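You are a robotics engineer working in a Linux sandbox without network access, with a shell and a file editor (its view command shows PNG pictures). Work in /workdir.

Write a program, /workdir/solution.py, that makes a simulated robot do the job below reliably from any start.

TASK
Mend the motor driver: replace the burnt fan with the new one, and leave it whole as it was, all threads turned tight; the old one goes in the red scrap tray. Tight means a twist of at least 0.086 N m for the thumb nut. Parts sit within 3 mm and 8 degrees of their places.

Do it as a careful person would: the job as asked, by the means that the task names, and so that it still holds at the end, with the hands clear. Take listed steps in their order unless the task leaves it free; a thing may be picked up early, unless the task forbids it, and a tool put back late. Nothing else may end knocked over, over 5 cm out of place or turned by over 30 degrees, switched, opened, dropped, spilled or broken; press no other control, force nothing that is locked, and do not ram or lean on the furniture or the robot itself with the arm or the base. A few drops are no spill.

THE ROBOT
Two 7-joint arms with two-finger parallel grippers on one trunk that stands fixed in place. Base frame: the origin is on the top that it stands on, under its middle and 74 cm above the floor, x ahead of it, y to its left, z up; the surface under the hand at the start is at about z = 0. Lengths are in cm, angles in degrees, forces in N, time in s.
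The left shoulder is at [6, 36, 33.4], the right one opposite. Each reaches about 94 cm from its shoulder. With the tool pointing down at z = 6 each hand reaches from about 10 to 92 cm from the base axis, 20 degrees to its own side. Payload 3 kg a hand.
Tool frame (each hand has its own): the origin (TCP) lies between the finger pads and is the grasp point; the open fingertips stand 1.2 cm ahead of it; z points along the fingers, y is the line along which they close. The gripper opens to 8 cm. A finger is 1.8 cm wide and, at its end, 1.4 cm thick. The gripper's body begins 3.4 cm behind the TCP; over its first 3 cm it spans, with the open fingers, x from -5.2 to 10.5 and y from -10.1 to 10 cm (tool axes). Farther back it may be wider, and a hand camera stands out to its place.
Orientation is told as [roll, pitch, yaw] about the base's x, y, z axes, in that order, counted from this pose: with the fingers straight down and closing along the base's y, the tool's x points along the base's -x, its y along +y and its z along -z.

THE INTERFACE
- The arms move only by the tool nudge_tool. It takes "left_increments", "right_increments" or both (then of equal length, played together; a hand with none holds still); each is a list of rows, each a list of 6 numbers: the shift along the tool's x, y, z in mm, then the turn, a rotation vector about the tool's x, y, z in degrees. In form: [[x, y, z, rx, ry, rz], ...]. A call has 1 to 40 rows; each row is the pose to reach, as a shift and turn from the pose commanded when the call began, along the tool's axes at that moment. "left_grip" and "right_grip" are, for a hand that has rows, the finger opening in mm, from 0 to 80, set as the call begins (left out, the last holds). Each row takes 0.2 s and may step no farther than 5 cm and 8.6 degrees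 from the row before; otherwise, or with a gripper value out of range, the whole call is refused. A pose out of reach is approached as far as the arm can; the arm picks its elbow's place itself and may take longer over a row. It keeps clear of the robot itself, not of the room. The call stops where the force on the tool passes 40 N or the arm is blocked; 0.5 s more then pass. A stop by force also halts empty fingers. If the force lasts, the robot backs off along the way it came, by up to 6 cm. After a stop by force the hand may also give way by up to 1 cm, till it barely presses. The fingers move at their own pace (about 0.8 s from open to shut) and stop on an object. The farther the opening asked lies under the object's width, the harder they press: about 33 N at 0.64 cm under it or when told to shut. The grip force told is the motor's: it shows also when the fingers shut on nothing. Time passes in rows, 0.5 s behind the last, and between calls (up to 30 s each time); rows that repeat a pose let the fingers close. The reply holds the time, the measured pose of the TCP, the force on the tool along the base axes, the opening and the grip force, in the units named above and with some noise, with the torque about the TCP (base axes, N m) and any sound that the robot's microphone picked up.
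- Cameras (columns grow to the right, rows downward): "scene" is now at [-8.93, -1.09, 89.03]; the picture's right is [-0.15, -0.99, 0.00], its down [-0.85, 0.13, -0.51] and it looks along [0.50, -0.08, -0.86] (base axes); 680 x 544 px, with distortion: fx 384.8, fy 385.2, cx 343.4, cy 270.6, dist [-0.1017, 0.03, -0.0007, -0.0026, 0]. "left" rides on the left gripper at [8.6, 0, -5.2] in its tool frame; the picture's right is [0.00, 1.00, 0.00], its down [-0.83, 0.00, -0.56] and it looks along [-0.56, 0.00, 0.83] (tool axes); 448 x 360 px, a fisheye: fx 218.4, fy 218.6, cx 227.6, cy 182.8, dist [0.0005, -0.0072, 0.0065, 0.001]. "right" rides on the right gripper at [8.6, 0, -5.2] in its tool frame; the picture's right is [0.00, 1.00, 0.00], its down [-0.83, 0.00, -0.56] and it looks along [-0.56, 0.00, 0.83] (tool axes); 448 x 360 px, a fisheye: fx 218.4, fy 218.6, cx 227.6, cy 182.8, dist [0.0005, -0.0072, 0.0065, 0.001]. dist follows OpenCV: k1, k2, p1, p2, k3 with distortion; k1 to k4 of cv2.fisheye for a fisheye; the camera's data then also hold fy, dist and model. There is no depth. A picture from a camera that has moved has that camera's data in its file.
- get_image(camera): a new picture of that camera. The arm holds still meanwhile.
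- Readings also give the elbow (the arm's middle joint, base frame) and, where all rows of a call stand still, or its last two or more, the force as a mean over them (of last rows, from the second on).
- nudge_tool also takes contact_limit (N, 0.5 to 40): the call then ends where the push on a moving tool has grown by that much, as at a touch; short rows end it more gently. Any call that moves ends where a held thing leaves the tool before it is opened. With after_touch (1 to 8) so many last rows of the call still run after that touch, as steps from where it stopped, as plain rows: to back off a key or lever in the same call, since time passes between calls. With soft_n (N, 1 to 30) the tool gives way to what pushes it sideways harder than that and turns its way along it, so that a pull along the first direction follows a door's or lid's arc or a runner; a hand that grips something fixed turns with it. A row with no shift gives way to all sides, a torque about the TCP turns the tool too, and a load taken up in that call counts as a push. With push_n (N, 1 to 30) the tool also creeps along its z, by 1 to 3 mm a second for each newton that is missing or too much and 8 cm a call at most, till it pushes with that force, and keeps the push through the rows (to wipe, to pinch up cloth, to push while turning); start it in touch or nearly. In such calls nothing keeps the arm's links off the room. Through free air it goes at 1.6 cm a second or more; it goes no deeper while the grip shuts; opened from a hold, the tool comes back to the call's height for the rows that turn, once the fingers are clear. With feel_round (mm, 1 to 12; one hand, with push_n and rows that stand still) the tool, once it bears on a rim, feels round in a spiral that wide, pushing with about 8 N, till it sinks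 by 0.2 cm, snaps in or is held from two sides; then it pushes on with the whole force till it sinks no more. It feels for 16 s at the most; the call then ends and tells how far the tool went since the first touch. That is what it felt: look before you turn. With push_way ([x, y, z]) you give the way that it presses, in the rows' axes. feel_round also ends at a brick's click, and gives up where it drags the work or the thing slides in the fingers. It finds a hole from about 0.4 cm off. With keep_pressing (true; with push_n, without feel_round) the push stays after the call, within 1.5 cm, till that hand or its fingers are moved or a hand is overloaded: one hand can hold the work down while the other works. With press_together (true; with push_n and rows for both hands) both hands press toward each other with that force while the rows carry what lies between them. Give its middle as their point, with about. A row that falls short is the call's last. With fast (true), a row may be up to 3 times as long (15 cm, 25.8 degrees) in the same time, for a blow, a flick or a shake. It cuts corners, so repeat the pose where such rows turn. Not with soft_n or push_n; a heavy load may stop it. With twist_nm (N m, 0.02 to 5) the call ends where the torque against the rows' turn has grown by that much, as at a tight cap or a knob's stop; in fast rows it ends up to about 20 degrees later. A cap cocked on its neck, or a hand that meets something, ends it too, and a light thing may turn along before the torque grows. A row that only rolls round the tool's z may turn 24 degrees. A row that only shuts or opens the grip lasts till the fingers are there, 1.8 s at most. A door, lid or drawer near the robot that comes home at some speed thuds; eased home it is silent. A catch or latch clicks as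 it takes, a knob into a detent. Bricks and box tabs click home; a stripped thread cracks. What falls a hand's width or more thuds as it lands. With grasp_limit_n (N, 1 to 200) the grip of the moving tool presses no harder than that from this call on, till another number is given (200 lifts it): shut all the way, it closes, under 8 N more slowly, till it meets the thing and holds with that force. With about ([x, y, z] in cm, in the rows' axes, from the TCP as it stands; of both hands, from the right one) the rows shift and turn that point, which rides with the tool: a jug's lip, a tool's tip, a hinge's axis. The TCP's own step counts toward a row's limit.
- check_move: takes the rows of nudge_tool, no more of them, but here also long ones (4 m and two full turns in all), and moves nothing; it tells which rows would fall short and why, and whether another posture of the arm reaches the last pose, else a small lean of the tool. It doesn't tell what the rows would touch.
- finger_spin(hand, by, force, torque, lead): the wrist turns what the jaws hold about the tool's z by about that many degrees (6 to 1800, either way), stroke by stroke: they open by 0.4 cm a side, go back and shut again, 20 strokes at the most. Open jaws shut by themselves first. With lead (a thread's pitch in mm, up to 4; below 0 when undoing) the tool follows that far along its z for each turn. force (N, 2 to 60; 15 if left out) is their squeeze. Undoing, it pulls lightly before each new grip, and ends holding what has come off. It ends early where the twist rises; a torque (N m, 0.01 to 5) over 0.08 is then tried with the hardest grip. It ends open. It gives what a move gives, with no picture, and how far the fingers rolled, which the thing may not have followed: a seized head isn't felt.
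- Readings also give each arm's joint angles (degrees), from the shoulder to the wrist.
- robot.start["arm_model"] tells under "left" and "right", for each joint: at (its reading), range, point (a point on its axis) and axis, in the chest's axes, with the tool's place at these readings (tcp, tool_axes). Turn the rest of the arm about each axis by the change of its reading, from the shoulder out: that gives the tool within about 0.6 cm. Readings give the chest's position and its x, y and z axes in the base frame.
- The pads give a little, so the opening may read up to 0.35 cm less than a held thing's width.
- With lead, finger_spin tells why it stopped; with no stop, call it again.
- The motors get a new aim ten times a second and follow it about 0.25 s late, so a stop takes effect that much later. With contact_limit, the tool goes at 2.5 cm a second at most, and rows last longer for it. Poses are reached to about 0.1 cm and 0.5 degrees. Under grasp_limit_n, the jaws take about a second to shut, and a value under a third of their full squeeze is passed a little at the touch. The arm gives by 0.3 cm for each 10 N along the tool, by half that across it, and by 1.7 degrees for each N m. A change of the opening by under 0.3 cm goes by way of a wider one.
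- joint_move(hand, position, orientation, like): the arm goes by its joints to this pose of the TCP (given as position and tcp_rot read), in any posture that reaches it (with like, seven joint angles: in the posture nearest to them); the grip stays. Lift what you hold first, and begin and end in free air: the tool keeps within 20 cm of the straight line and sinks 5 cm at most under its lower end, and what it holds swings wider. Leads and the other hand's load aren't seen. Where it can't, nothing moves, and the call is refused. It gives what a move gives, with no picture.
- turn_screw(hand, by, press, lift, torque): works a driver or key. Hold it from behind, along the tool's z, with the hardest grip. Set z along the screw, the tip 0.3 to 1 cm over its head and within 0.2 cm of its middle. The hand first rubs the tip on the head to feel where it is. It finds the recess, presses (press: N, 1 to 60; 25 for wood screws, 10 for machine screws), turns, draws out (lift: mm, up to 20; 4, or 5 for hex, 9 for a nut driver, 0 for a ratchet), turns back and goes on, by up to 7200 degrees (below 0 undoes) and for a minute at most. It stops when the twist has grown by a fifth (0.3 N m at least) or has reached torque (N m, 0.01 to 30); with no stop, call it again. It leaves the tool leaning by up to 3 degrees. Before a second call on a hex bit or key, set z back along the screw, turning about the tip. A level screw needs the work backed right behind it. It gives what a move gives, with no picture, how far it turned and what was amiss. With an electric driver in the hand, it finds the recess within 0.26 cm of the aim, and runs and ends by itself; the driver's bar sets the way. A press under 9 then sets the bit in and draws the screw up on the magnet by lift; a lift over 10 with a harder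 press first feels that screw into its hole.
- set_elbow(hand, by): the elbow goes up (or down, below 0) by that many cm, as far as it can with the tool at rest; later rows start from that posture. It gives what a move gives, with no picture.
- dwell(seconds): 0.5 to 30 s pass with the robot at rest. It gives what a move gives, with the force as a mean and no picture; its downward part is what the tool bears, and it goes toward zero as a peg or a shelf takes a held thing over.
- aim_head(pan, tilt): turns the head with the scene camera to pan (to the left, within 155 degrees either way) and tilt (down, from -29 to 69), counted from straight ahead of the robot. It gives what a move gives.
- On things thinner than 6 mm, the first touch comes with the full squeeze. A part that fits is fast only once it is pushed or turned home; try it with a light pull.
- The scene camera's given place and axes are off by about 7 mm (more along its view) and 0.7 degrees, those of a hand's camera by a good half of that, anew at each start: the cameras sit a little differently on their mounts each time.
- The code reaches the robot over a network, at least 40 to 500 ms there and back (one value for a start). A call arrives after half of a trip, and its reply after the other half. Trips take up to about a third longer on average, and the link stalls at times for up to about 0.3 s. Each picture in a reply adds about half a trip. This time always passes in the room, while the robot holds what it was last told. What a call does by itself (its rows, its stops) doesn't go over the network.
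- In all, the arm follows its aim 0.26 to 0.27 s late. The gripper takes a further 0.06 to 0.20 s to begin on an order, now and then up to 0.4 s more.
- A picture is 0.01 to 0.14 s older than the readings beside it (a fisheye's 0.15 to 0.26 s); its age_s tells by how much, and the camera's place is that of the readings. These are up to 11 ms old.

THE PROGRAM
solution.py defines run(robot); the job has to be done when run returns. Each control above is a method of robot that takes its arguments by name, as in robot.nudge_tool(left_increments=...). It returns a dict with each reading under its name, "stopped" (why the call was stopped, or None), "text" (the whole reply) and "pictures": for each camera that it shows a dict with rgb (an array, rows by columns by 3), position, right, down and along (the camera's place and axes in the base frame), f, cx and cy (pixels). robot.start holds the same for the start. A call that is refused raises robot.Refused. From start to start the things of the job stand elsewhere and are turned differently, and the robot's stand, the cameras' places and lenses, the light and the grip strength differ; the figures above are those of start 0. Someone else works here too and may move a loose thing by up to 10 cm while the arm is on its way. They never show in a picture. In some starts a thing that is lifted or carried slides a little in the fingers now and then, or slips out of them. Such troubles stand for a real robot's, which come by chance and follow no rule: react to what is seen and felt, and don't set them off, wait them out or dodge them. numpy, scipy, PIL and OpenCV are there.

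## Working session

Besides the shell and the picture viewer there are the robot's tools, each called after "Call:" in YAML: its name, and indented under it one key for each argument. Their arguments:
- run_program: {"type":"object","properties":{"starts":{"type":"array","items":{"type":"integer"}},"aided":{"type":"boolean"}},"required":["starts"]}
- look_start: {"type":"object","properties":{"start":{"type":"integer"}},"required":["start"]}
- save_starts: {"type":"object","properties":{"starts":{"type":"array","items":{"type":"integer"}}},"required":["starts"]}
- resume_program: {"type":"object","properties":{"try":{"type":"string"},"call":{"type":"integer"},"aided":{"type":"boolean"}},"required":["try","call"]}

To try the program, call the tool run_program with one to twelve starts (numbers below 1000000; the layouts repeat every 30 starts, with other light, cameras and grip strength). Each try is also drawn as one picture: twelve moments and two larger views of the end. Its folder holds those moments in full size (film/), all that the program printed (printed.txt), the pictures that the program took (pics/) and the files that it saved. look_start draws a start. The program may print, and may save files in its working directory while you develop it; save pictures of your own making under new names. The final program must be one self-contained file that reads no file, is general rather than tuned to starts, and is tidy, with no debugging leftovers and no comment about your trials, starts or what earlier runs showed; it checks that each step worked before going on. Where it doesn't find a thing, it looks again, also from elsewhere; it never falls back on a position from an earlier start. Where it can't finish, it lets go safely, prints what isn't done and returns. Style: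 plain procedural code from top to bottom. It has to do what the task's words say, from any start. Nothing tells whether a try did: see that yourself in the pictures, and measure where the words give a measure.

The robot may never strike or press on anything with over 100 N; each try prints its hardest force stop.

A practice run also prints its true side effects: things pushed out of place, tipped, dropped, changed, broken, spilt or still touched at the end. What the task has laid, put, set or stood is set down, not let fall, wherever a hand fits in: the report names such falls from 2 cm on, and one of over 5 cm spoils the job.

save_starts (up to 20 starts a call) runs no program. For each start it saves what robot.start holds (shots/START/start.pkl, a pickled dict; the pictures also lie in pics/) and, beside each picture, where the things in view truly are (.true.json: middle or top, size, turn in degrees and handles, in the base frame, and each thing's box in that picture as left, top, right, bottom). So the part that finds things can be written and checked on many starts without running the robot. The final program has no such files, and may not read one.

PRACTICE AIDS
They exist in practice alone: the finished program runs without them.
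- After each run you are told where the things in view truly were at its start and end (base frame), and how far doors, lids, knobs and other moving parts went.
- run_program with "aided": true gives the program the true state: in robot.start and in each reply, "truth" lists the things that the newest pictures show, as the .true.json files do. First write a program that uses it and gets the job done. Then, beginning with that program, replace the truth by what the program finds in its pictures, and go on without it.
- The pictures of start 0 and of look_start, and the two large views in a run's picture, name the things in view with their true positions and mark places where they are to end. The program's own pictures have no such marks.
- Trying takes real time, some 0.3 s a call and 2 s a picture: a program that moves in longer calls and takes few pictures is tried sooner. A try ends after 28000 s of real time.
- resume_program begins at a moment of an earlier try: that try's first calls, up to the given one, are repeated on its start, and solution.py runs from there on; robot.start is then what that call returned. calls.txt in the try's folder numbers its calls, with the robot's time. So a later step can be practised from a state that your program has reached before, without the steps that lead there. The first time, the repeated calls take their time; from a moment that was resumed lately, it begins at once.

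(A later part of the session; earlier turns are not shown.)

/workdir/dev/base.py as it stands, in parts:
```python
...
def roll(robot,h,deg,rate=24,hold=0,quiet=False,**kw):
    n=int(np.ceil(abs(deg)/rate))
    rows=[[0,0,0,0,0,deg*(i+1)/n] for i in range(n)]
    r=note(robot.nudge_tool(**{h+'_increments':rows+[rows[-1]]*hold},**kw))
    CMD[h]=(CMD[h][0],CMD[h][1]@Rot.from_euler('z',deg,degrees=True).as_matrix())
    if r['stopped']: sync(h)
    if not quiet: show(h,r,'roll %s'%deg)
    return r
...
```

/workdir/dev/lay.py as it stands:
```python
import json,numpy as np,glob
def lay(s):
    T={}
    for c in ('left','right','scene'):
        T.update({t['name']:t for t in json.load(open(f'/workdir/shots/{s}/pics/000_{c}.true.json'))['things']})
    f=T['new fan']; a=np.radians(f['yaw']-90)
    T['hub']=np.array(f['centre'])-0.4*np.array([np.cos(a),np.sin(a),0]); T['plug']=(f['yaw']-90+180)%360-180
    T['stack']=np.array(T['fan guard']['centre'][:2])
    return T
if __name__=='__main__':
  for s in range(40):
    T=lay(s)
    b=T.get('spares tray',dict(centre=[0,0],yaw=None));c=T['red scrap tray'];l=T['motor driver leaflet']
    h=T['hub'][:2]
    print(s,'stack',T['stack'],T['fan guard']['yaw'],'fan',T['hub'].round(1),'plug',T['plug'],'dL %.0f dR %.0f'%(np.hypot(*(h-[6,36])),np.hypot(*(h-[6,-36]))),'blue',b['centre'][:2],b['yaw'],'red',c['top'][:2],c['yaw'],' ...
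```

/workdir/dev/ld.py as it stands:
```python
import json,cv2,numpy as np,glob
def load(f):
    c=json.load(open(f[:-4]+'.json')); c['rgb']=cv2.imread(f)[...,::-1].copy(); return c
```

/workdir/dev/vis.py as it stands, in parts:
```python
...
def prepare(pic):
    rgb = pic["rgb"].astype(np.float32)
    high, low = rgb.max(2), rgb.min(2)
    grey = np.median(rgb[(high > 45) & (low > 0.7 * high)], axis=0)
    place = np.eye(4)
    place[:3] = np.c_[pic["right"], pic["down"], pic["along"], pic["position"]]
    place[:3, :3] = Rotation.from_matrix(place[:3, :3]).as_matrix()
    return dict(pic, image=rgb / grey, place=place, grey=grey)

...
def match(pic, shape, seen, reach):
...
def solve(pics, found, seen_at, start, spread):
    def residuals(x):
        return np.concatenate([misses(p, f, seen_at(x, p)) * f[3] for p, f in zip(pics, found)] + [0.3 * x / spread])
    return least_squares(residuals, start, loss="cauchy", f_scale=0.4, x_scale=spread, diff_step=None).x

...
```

View /tmp/a.png

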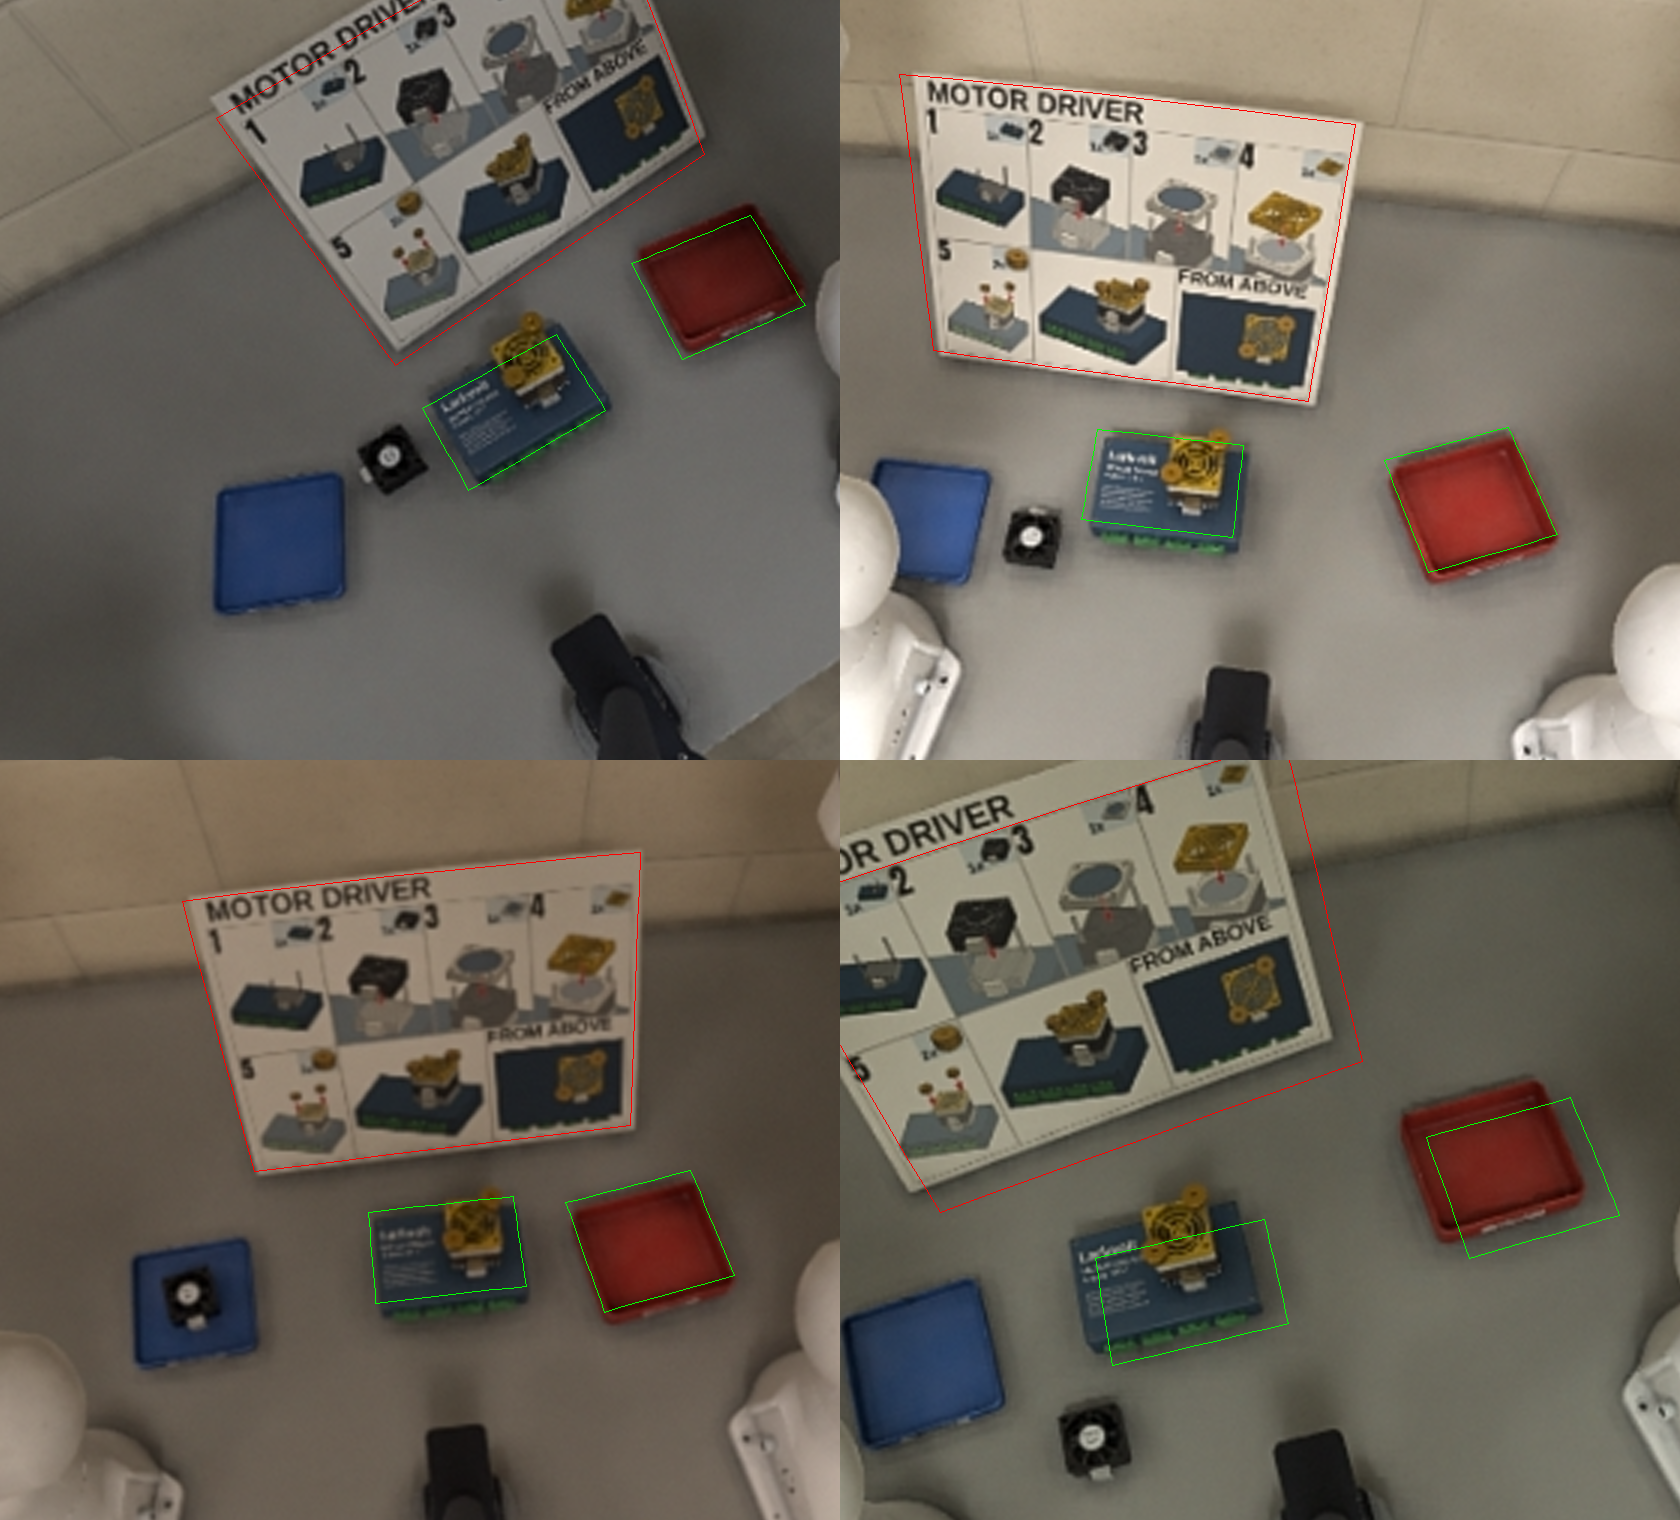

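```bash
mkdir -p /workdir/src; cd /workdir; cat > src/1_head.py <<'E'
"""Replace the burnt fan of the motor driver and leave the driver whole.

Lengths are in cm and angles in degrees. Poses are 4 x 4 matrices in the base frame.
A part's pose lies in the middle of its underside; a fan's plug points along its -x.
The driver's pose lies on the table, under the middle of its fan stack.
A hand's pose lies in the TCP, with z up along the wrist and the camera on its -x side.
"""
import itertools

import cv2
import numpy as np
from numpy.linalg import inv, norm
from scipy.optimize import least_squares
from scipy.spatial.transform import Rotation


class Setback(Exception):
    """A step did not work out and has to be begun again."""


# ---------------------------------------------------------------- geometry

def frame(x=0.0, y=0.0, z=0.0, yaw=0.0, pitch=0.0, roll=0.0):
    pose = np.eye(4)
    pose[:3, :3] = Rotation.from_euler("ZYX", [yaw, pitch, roll], degrees=True).as_matrix()
    pose[:3, 3] = x, y, z
    return pose


def apply(pose, points):
    return np.asarray(points, float) @ pose[:3, :3].T + pose[:3, 3]


def raised(pose, by):
    return frame(z=by) @ pose


def at_height(pose, z):
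    return raised(pose, z - pose[2, 3])


def wrapped(angle):
    return (angle + 180) % 360 - 180


def yaw_of(pose):
    return np.degrees(np.arctan2(-pose[0, 1], pose[1, 1]))


def tilt_of(pose):
    return np.degrees(np.arccos(np.clip(pose[2, 2], -1, 1)))


def apart(a, b):
    """Level distance between two poses."""
    return norm(a[:2, 3] - b[:2, 3])


def turn_between(a, b):
    return np.degrees(Rotation.from_matrix(a[:3, :3].T @ b[:3, :3]).magnitude())


def lattice(*axes):
    return np.stack(np.meshgrid(*axes, indexing="ij"), -1).reshape(-1, len(axes)).astype(float)


def steps(half, step):
    count = int(round(half / step))
    return np.arange(-count, count + 1) * step


# ---------------------------------------------------------------- what the things look like
# A shape is a list of edge points: place (3), outward normal (3), the colour weights by which
# the inside exceeds the outside (3), and how far the outline drops where that side is in view.

LIGHT = np.array([1, 1, 1]) / 3
YELLOW = np.array([0.5, 0.5, -1])
BLUE = np.array([-1, 0, 1])
RED = np.array([1, -1, 0])


def edge_points(xy, normals, z, colour, depth):
    n = len(xy)
    return np.c_[xy, np.zeros(n) + z, normals, np.zeros(n), np.tile(colour, (n, 1)), np.full(n, depth)]


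def circle(x, y, z, radius, count, colour, depth=0.0):
    angle = (np.arange(count) + 0.5) * 2 * np.pi / count
    out = np.c_[np.cos(angle), np.sin(angle)]
    return edge_points(out * radius + [x, y], out, z, colour, depth)


def rectangle(x, y, z, half_x, half_y, count, colour, depth=0.0):
    along, one = np.linspace(-0.85, 0.85, count), np.ones(count)
    xy = np.r_[np.c_[one, along], np.c_[-one, along], np.c_[along, one], np.c_[along, -one]]
    normals = np.repeat([[1, 0], [-1, 0], [0, 1], [0, -1]], count, 0)
    return edge_points(xy * [half_x, half_y] + [x, y], normals, z, colour, depth)


def corner_holes(z, colour):
    return np.vstack([circle(x, y, z, 0.23, 12, colour) for x, y in lattice([-2, 2], [-2, 2])])


def guard_shape():
    rings = [circle(0, 0, 0.9, radius + side * 0.08, 16, side * YELLOW / 0.3)
             for radius in (0.55, 1.15, 1.75) for side in (-1, 1)]
    return np.vstack([rectangle(0, 0, 0.9, 2.495, 2.495, 14, YELLOW / 0.5, 0.86), corner_holes(0.9, -LIGHT / 0.3),
                      circle(0, 0, 0.9, 2.235, 36, -LIGHT / 0.25)] + rings)


def nut_shape():
    return np.r_[circle(0, 0, 1.4, 0.99, 40, YELLOW / 0.35, 0.9), circle(0, 0, 1.4, 0.207, 12, -LIGHT / 0.2)]


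def filter_shape():
    return np.r_[circle(0, 0, 0.9, 2.15, 56, -LIGHT / 0.8 + BLUE / 0.6), corner_holes(0.9, -LIGHT / 0.35),
                 rectangle(0, 0, 0.9, 2.49, 2.49, 10, LIGHT / 0.3)]


def fan_shape(label):
    return np.r_[rectangle(0, 0, 2, 2.5, 2.5, 14, -LIGHT / 0.35, 2), circle(0, 0, 2, 0.95, 36, label)]


def driver_shape():
    box = rectangle(-0.82, 2.515, 3.45, 4.96, 7.44, 24, BLUE / 0.2, 3.4)
    box[box[:, 3] < 0, 9] = 2.0
    return box


def stack_shape():
    """Guard and nuts as they sit on the whole driver."""
    guard = guard_shape()[:140]
    guard = guard[guard[:, 0] * guard[:, 1] > 0] + np.eye(10)[2] * SEAT["guard"]
    return np.vstack([guard] + [circle(x, y, 10.2, 0.207, 16, -LIGHT / 0.25) for x, y in STUDS.values()])


def leaflet_shape():
    across, up = np.linspace(-20, 20, 21), np.linspace(0.03, 0.7, 12)
    foot = edge_points(np.c_[0 * across, across], np.tile([-1, 0], (21, 1)), 0.2, LIGHT / 0.25, 0)
    sides = [edge_points(np.c_[13.6 * up, 0 * up + 21 * side], np.tile([0, side], (12, 1)), 26.5 * up, LIGHT / 0.25, 0)
             for side in (-1, 1)]
    panel = rectangle(3.4, -12.2, 0, 2.2, 6.9, 6, -LIGHT / 0.6)
    panel[:, 2] = panel[:, 0] * 26.5 / 13.6
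    return np.vstack([foot, panel] + sides)


STUDS = {"near nut": (-2, 2), "far nut": (2, -2)}
STUD_TIP = 9.6
LID = 3.55
TRAY_FLOOR = 0.4
TRAYS = {"scrap tray": (6.25, 7.0, 3.0), "spares tray": (6.25, 6.25, 1.4)}
SEAT = {"burnt fan": 5.0, "new fan": 5.0, "filter": 7.0, "guard": 7.9, "near nut": 8.8, "far nut": 8.8}
HEIGHT = {"burnt fan": 2.0, "new fan": 2.0, "filter": 0.9, "guard": 0.9, "near nut": 1.4, "far nut": 1.4}
WIDTH = {name: 2.0 if name in STUDS else 5.0 for name in SEAT}
FANS = ("burnt fan", "new fan")
SHAPES = {
    "guard": guard_shape(), "filter": filter_shape(), "near nut": nut_shape(), "far nut": nut_shape(),
    "new fan": fan_shape(LIGHT / 0.6), "burnt fan": fan_shape(np.array([1, 0, -0.7]) / 0.15),
    "driver": driver_shape(), "leaflet": leaflet_shape(),
    "scrap tray": rectangle(0, 0, 3, 6.25, 7, 14, RED / 0.3, 3),
    "spares tray": rectangle(0, 0, 1.4, 6.25, 6.25, 14, BLUE / 0.45, 1.4),
}

readings = {}     # the robot's latest readings
places = {}       # pose of each thing that stands or lies free
mounted = []      # parts that sit on the driver
held = {}         # name, hand and pose in the hand of the part that is being carried
cameras = {}      # correction of each camera's given pose, and the reference view of the driver's lid


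E
cat > src/2_vision.py <<'E'
# ---------------------------------------------------------------- finding shapes in pictures

def prepared(pic, camera):
    """The picture with colours relative to the table's grey and with the camera's corrected pose."""
    rgb = pic["rgb"].astype(np.float32)
    high, low = rgb.max(2), rgb.min(2)
    grey = np.median(rgb[(high > 45) & (low > 0.65 * high)], axis=0)
    image = rgb / grey
    if pic["model"] == "fisheye":
        rows, columns = np.indices(high.shape)
        image[np.hypot(columns - pic["cx"], rows - pic["cy"]) > 0.48 * high.shape[1]] = np.nan
    place = np.eye(4)
    place[:3, :3] = Rotation.from_matrix(np.c_[pic["right"], pic["down"], pic["along"]]).as_matrix()
    place[:3, 3] = pic["position"]
    return dict(pic, image=image, place=place @ cameras.get(camera, np.eye(4)))


def pixels(pic, points):
    """Pixel positions of points that are given in the camera's frame."""
    x, y, z = np.moveaxis(points, -1, 0)
    k = pic["dist"]
    if pic["model"] == "fisheye":
        r = np.hypot(x, y) + 1e-9
        a = np.arctan2(r, z)
        s = a * (1 + a**2 * (k[0] + a**2 * (k[1] + a**2 * (k[2] + a**2 * k[3])))) / r
        u, v = x * s, y * s
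    else:
        a, b = x / np.maximum(z, 1.0), y / np.maximum(z, 1.0)
        r = a * a + b * b
        s = 1 + r * (k[0] + r * (k[1] + r * k[4]))
        u = a * s + 2 * k[2] * a * b + k[3] * (r + 2 * a * a)
        v = b * s + 2 * k[3] * a * b + k[2] * (r + 2 * b * b)
    return np.stack([pic["f"] * u + pic["cx"], pic["fy"] * v + pic["cy"]], -1)


def colours_at(pic, uv):
    return cv2.remap(pic["image"], uv.astype(np.float32), None, cv2.INTER_LINEAR, borderValue=(np.nan,) * 3)


def colours(pic, points, pose=np.eye(4)):
    """Colours at a two-dimensional array of points that are given in the frame of pose."""
    return colours_at(pic, pixels(pic, apply(inv(pic["place"]) @ pose, points)))


def outline(shape, eye):
    """The shape's points as they are seen from eye, which is given in the shape's frame."""
    points = np.broadcast_to(shape[:, :3], eye.shape[:-1] + (len(shape), 3)).copy()
    points[..., 2] -= (((eye[..., None, :] - points) * shape[:, 3:6]).sum(-1) > 0) * shape[:, 9]
    return points


def scores(pic, shape, poses, gap):
    """How well the shape's edges show at each pose, up to 1."""
    turns, spots = poses[:, :3, :3], poses[:, None, :3, 3]
    points = outline(shape, ((pic["place"][:3, 3] - spots) @ turns)[:, 0])
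    inner, outer = (colours(pic, (points + side * shape[:, 3:6]) @ turns.transpose(0, 2, 1) + spots)
                    for side in (-gap, gap))
    return np.nan_to_num(((inner - outer) * shape[:, 6:9]).sum(2)).clip(-0.5, 1).mean(1)


def pixel_size(pic, point):
    return norm(point - pic["place"][:3, 3]) / pic["f"]


def score(pic, shape, pose):
    return scores(pic, shape, pose[None], 1.6 * pixel_size(pic, pose[:3, 3]))[0]


def best_pose(pic, shape, spots, turns, gap):
    """The best of all poses that join one of the spots with one of the turns."""
    sparse = shape[np.linspace(0, len(shape) - 1, 23).astype(int)]
    kept = []
    for turn, start in itertools.product(turns, range(0, len(spots), 8000)):
        poses = np.tile(turn, (len(spots[start:start + 8000]), 1, 1))
        poses[:, :3, 3] += spots[start:start + 8000]
        kept.append(poses[np.argsort(-scores(pic, sparse, poses, gap))[:40]])
    kept = np.concatenate(kept)
    return kept[scores(pic, shape, kept, gap).argmax()]


def edges_near(pic, shape, seen, reach):
    """Edges within reach pixels of the shape's points; seen is the shape's pose in the camera's frame."""
    points = outline(shape, inv(seen)[:3, 3])
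    uv = pixels(pic, apply(seen, points))
    along = pixels(pic, apply(seen, points + 0.01 * np.cross([0, 0, 1], shape[:, 3:6]))) - uv
    out = np.c_[-along[:, 1], along[:, 0]] / norm(along, axis=1)[:, None]
    out *= np.sign(((pixels(pic, apply(seen, points + 0.01 * shape[:, 3:6])) - uv) * out).sum(1))[:, None]
    offsets = steps(reach + 1, 0.5)
    profile = (colours_at(pic, uv[:, None] + out[:, None] * offsets[:, None]) * shape[:, None, 6:9]).sum(2)
    fall = np.nan_to_num(profile[:, :-3] - profile[:, 3:])
    peak = (fall * (1 - 0.3 * np.abs(offsets[:-3] + 0.75) / reach)).argmax(1).clip(1, fall.shape[1] - 2)
    before, top, after = (fall[np.arange(len(shape)), peak + i] for i in (-1, 0, 1))
    bend = np.minimum(before - 2 * top + after, -1e-6)
    good = (top > 0.2) & (np.abs(before - after) < -2 * bend)
    uv = uv + out * (offsets[peak] + 0.75 + 0.25 * (before - after) / bend)[:, None]
    return points[good], uv[good], out[good], np.minimum(top[good] / 0.7, 1)


def solved(pics, edges, seen_at, x, spread, tolerance):
    """Robust least squares for the parameters x, which are expected to lie within spread of zero."""
    def misses(x):
        return np.concatenate([((uv - pixels(pic, apply(seen_at(x, pic), points))) * out).sum(1)
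                               for pic, (points, uv, out, _) in zip(pics, edges)])

    strength = np.concatenate([found[3] for found in edges])
    prior = np.diag(1 / np.maximum(spread, 1e-4) ** 2)
    for _ in range(4):
        miss = misses(x)
        slope = np.array([(misses(x + change) - miss) / 1e-3 for change in 1e-3 * np.eye(len(x))])
        weighted = slope * strength**2 / (1 + (miss / tolerance) ** 2)
        x = x - np.linalg.solve(weighted @ slope.T + prior, weighted @ miss + prior @ x)
    return x


FLAT = (1, 1, 0, 10, 0, 0)


def fitted(pic, shape, pose, spread=FLAT, reaches=(5, 3, 2, 1.5)):
    """Refine a pose by the shape's edges; spread is the freedom in x, y, z, yaw, pitch and roll."""
    def seen_at(x, pic):
        return inv(pic["place"]) @ pose @ frame(*x)

    x = np.zeros(6)
    for reach in reaches:
        x = solved([pic], [edges_near(pic, shape, seen_at(x, pic), reach)], seen_at, x, spread, reach / 3.5)
    return pose @ frame(*x)


def found(pic, shape, spots, yaws, step):
    """Search for an upright shape; gives its pose and its score."""
    size = pixel_size(pic, spots.mean(0))
    pose = best_pose(pic, shape, spots, [frame(yaw=yaw) for yaw in yaws], max(step, 1.6 * size))
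    pose = fitted(pic, shape, pose, reaches=(float(np.clip(round(1.5 * step / size), 2, 6)), 2, 1.5))
    return pose, score(pic, shape, pose)


def around(pose, half, step):
    return lattice(steps(half, step), steps(half, step), [0]) + pose[:3, 3]


def with_plug(pic, pose):
    """The fan's pose, turned in quarter turns so that its plug points along -x."""
    plug = lattice([-3.15, -2.95], [-0.4, 0, 0.4], [1.6])
    patches = np.array([plug, plug + [0, 1.7, 0], plug - [0, 1.7, 0]])
    options = [pose @ frame(yaw=yaw) for yaw in (0, 90, 180, 270)]
    lights = np.nan_to_num([(colours(pic, patches, option) @ LIGHT).mean(1) for option in options])
    return options[np.argmax(lights[:, 0] - lights[:, 1:].mean(1))]


def lid_print(pic, driver):
    """The lettering on the driver's lid, seen from straight above at 20 pixels per cm."""
    xs, ys = np.arange(-5.5, 3.9, 0.05), np.arange(3.3, 9.75, 0.05)
    red = np.nan_to_num(colours(pic, lattice(xs, ys, [LID]).reshape(len(xs), len(ys), 3), driver)[..., 0])
    return red - cv2.GaussianBlur(red, (0, 0), 10)


def aligned_by_lid(pic, driver):
    """Refine the driver's pose by laying its lettering on the reference view; None if they don't match."""
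    try:
        likeness, warp = cv2.findTransformECC(cameras["lid"], lid_print(pic, driver),
                                              np.eye(2, 3, dtype=np.float32), cv2.MOTION_EUCLIDEAN)
    except cv2.error:
        return None
    if likeness < 0.75:
        return None
    shift = frame(0.05 * warp[1, 2], 0.05 * warp[0, 2], 0, np.degrees(np.arctan2(warp[0, 1], warp[0, 0])))
    return driver @ frame(-5.5, 3.3) @ shift @ frame(5.5, -3.3)


E
cat > dev/h.py <<'E'
import sys,glob,json,pickle,time; sys.path.insert(0,'/workdir/dev')
for f in sorted(glob.glob('/workdir/src/[0-9]_*.py')): exec(compile(open(f).read(),f,'exec'))
from ld import load
from lay import lay
np.set_printoptions(suppress=True,linewidth=200)
def vec(T): return np.r_[T[:3,3],Rotation.from_matrix(T[:3,:3]).as_euler('ZYX',degrees=True)]
def draw(pic,shape,pose,sc=3,im=None,edges=True):
    if im is None: im=cv2.resize(pic['rgb'][...,::-1],None,fx=sc,fy=sc,interpolation=cv2.INTER_CUBIC)
    seen=inv(pic['place'])@pose
    for u in pixels(pic,apply(seen,outline(shape,inv(seen)[:3,3]))): cv2.circle(im,tuple(np.round((u+0.5)*sc-0.5).astype(int).tolist()),1,(0,0,255),-1)
    if edges:
        for u in edges_near(pic,shape,seen,1.5)[1]: cv2.circle(im,tuple(np.round((u+0.5)*sc-0.5).astype(int).tolist()),1,(0,255,0),-1)
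    return im
def crop(pic,shape,pose,sc=3,half=200,**k):
    im=draw(pic,shape,pose,sc,**k); u=(pixels(pic,apply(inv(pic['place'])@pose,shape[:,:3])).mean(0)*sc).astype(int)
    im=cv2.copyMakeBorder(im,half,half,half,half,0); u=np.clip(u,0,[im.shape[1]-2*half,im.shape[0]-2*half]); return im[u[1]:u[1]+2*half,u[0]:u[0]+2*half].copy()
def sheet(ims,cols,out='/tmp/a.png'):
    ims=list(ims)
    while len(ims)%cols: ims.append(ims[0]*0)
    cv2.imwrite(out,np.vstack([np.hstack(ims[i:i+cols]) for i in range(0,len(ims),cols)]))
E
cat > dev/t2.py <<'E'
exec(open('dev/h.py').read())
pics=[prepared(load(f'runs/004_start0/pics/{n}_left.png'),'left') for n in ('004','008','011','014','018','021','025')]
sh=stack_shape(); D=frame(27.1,-3.7)
E=[]
for p in pics:
    T,s=found(p,sh,around(D,1.2,0.1),[0],0.1); T=fitted(p,sh,T,(.5,.5,.5,2,1,1),(3,2)); E.append(edges_near(p,sh,inv(p['place'])@T,1.5))
at=lambda x,p: inv(p['place']@frame(*x[3:]))@D@frame(x[0],x[1],0,x[2])
sp=np.array([1,1,2,.4,.4,.4,.5,.5,.5]); x=solved(pics,E,at,np.zeros(9),sp,5); x=solved(pics,E,at,x,sp,.5); print(x.round(3))
cameras['left']=frame(*x[3:]); pickle.dump(cameras,open('dev/cam0.pkl','wb'))
ims=[]
for f,name,c,z in (('008/092','guard',(40.1,32.6),0),('010/206','guard',(40.1,32.6),0),('008/069','guard',(27.1,-3.7),7.9),('008/118','filter',(40,44.1),0),('010/186','filter',(40,44.1),0),('008/095','filter',(27.1,-3.7),7),('008/066','near nut',(32.1,13.8),0),('009/168','new fan',(21.6,12),0),('004/031','new fan',(21.6,12),0),('004/033','new fan',(21.6,12),0),('008/122','burnt fan',(27.1,-3.7),5),('008/150','burnt fan',(26.2,-28.9),0.4)):
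    p=prepared(load('runs/%s_start0/pics/%s_left.png'%tuple(f.split('/'))),'left'); S=SHAPES[name]
    t=time.time(); T,s=found(p,S,around(frame(*c,z),10,0.25),range(-45,45,9),0.25); t=time.time()-t
    if name in FANS: T=with_plug(p,T)
    T2=fitted(p,S,T,(1,1,1,5,5,5),(2,1.5))
    print(f,name,vec(T).round(2),'s %.2f t %.1f'%(s,t),'free',vec(inv(T)@T2).round(2)); ims.append(crop(p,S,T,4))
sheet(ims,4)
E
python3 dev/t2.py
```

```text
[-0.003 -0.081  0.548  0.191  0.103 -0.221 -0.285  0.661  0.42 ]
008/092 guard [39.95 33.01 -0.    0.33  0.    0.  ] s 0.58 t 1.4 free [-0.02  0.    0.01  0.05  0.34  0.14]
010/206 guard [40.   32.45 -0.    0.2   0.    0.  ] s 0.58 t 1.2 free [-0.    0.   -0.    0.    0.16  0.03]
008/069 guard [27.02 -3.72  7.9   0.19 -0.    0.  ] s 0.43 t 1.2 free [-0.04  0.    0.05 -0.14  0.28  0.01]
008/118 filter [39.78 44.17  0.   -0.16  0.    0.  ] s 0.97 t 1.4 free [-0.04  0.    0.04  0.09  0.33  0.21]
010/186 filter [39.97 44.02  0.   -0.28  0.    0.  ] s 0.96 t 1.4 free [-0.04  0.    0.05  0.08  0.37  0.19]
008/095 filter [27.   -3.7   7.    0.11  0.    0.  ] s 0.68 t 1.0 free [-0.04  0.01  0.03 -0.13  0.76  0.23]
008/066 near nut [ 31.82  13.89  -0.   -47.35   0.    -0.  ] s 0.92 t 1.1 free [-0.01 -0.   -0.02 -0.    1.5  -1.01]
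009/168 new fan [ 21.6   11.95  -0.   141.26  -0.     0.  ] s 0.88 t 1.1 free [ 0.02  0.01  0.01 -0.26 -0.7   0.7 ]
004/031 new fan [ 21.47  11.84  -0.   141.31  -0.     0.  ] s 0.97 t 1.0 free [-0.02 -0.02 -0.04 -0.06  0.62 -0.33]
004/033 new fan [ 21.57  11.96  -0.   141.1    0.     0.  ] s 0.96 t 1.1 free [-0.05  0.01 -0.07  0.04  0.99  0.17]
008/122 burnt fan [26.89 -3.82  5.    2.66 -0.    0.  ] s 0.54 t 1.5 free [ 0.1   0.05 -0.08  0.28 -1.03  2.39]
008/150 burnt fan [  22.91  -24.42    0.4  -173.4    -0.      0.  ] s 0.35 t 1.7 free [ 0.05  0.09  0.14  0.19 -0.61  0.14]
```

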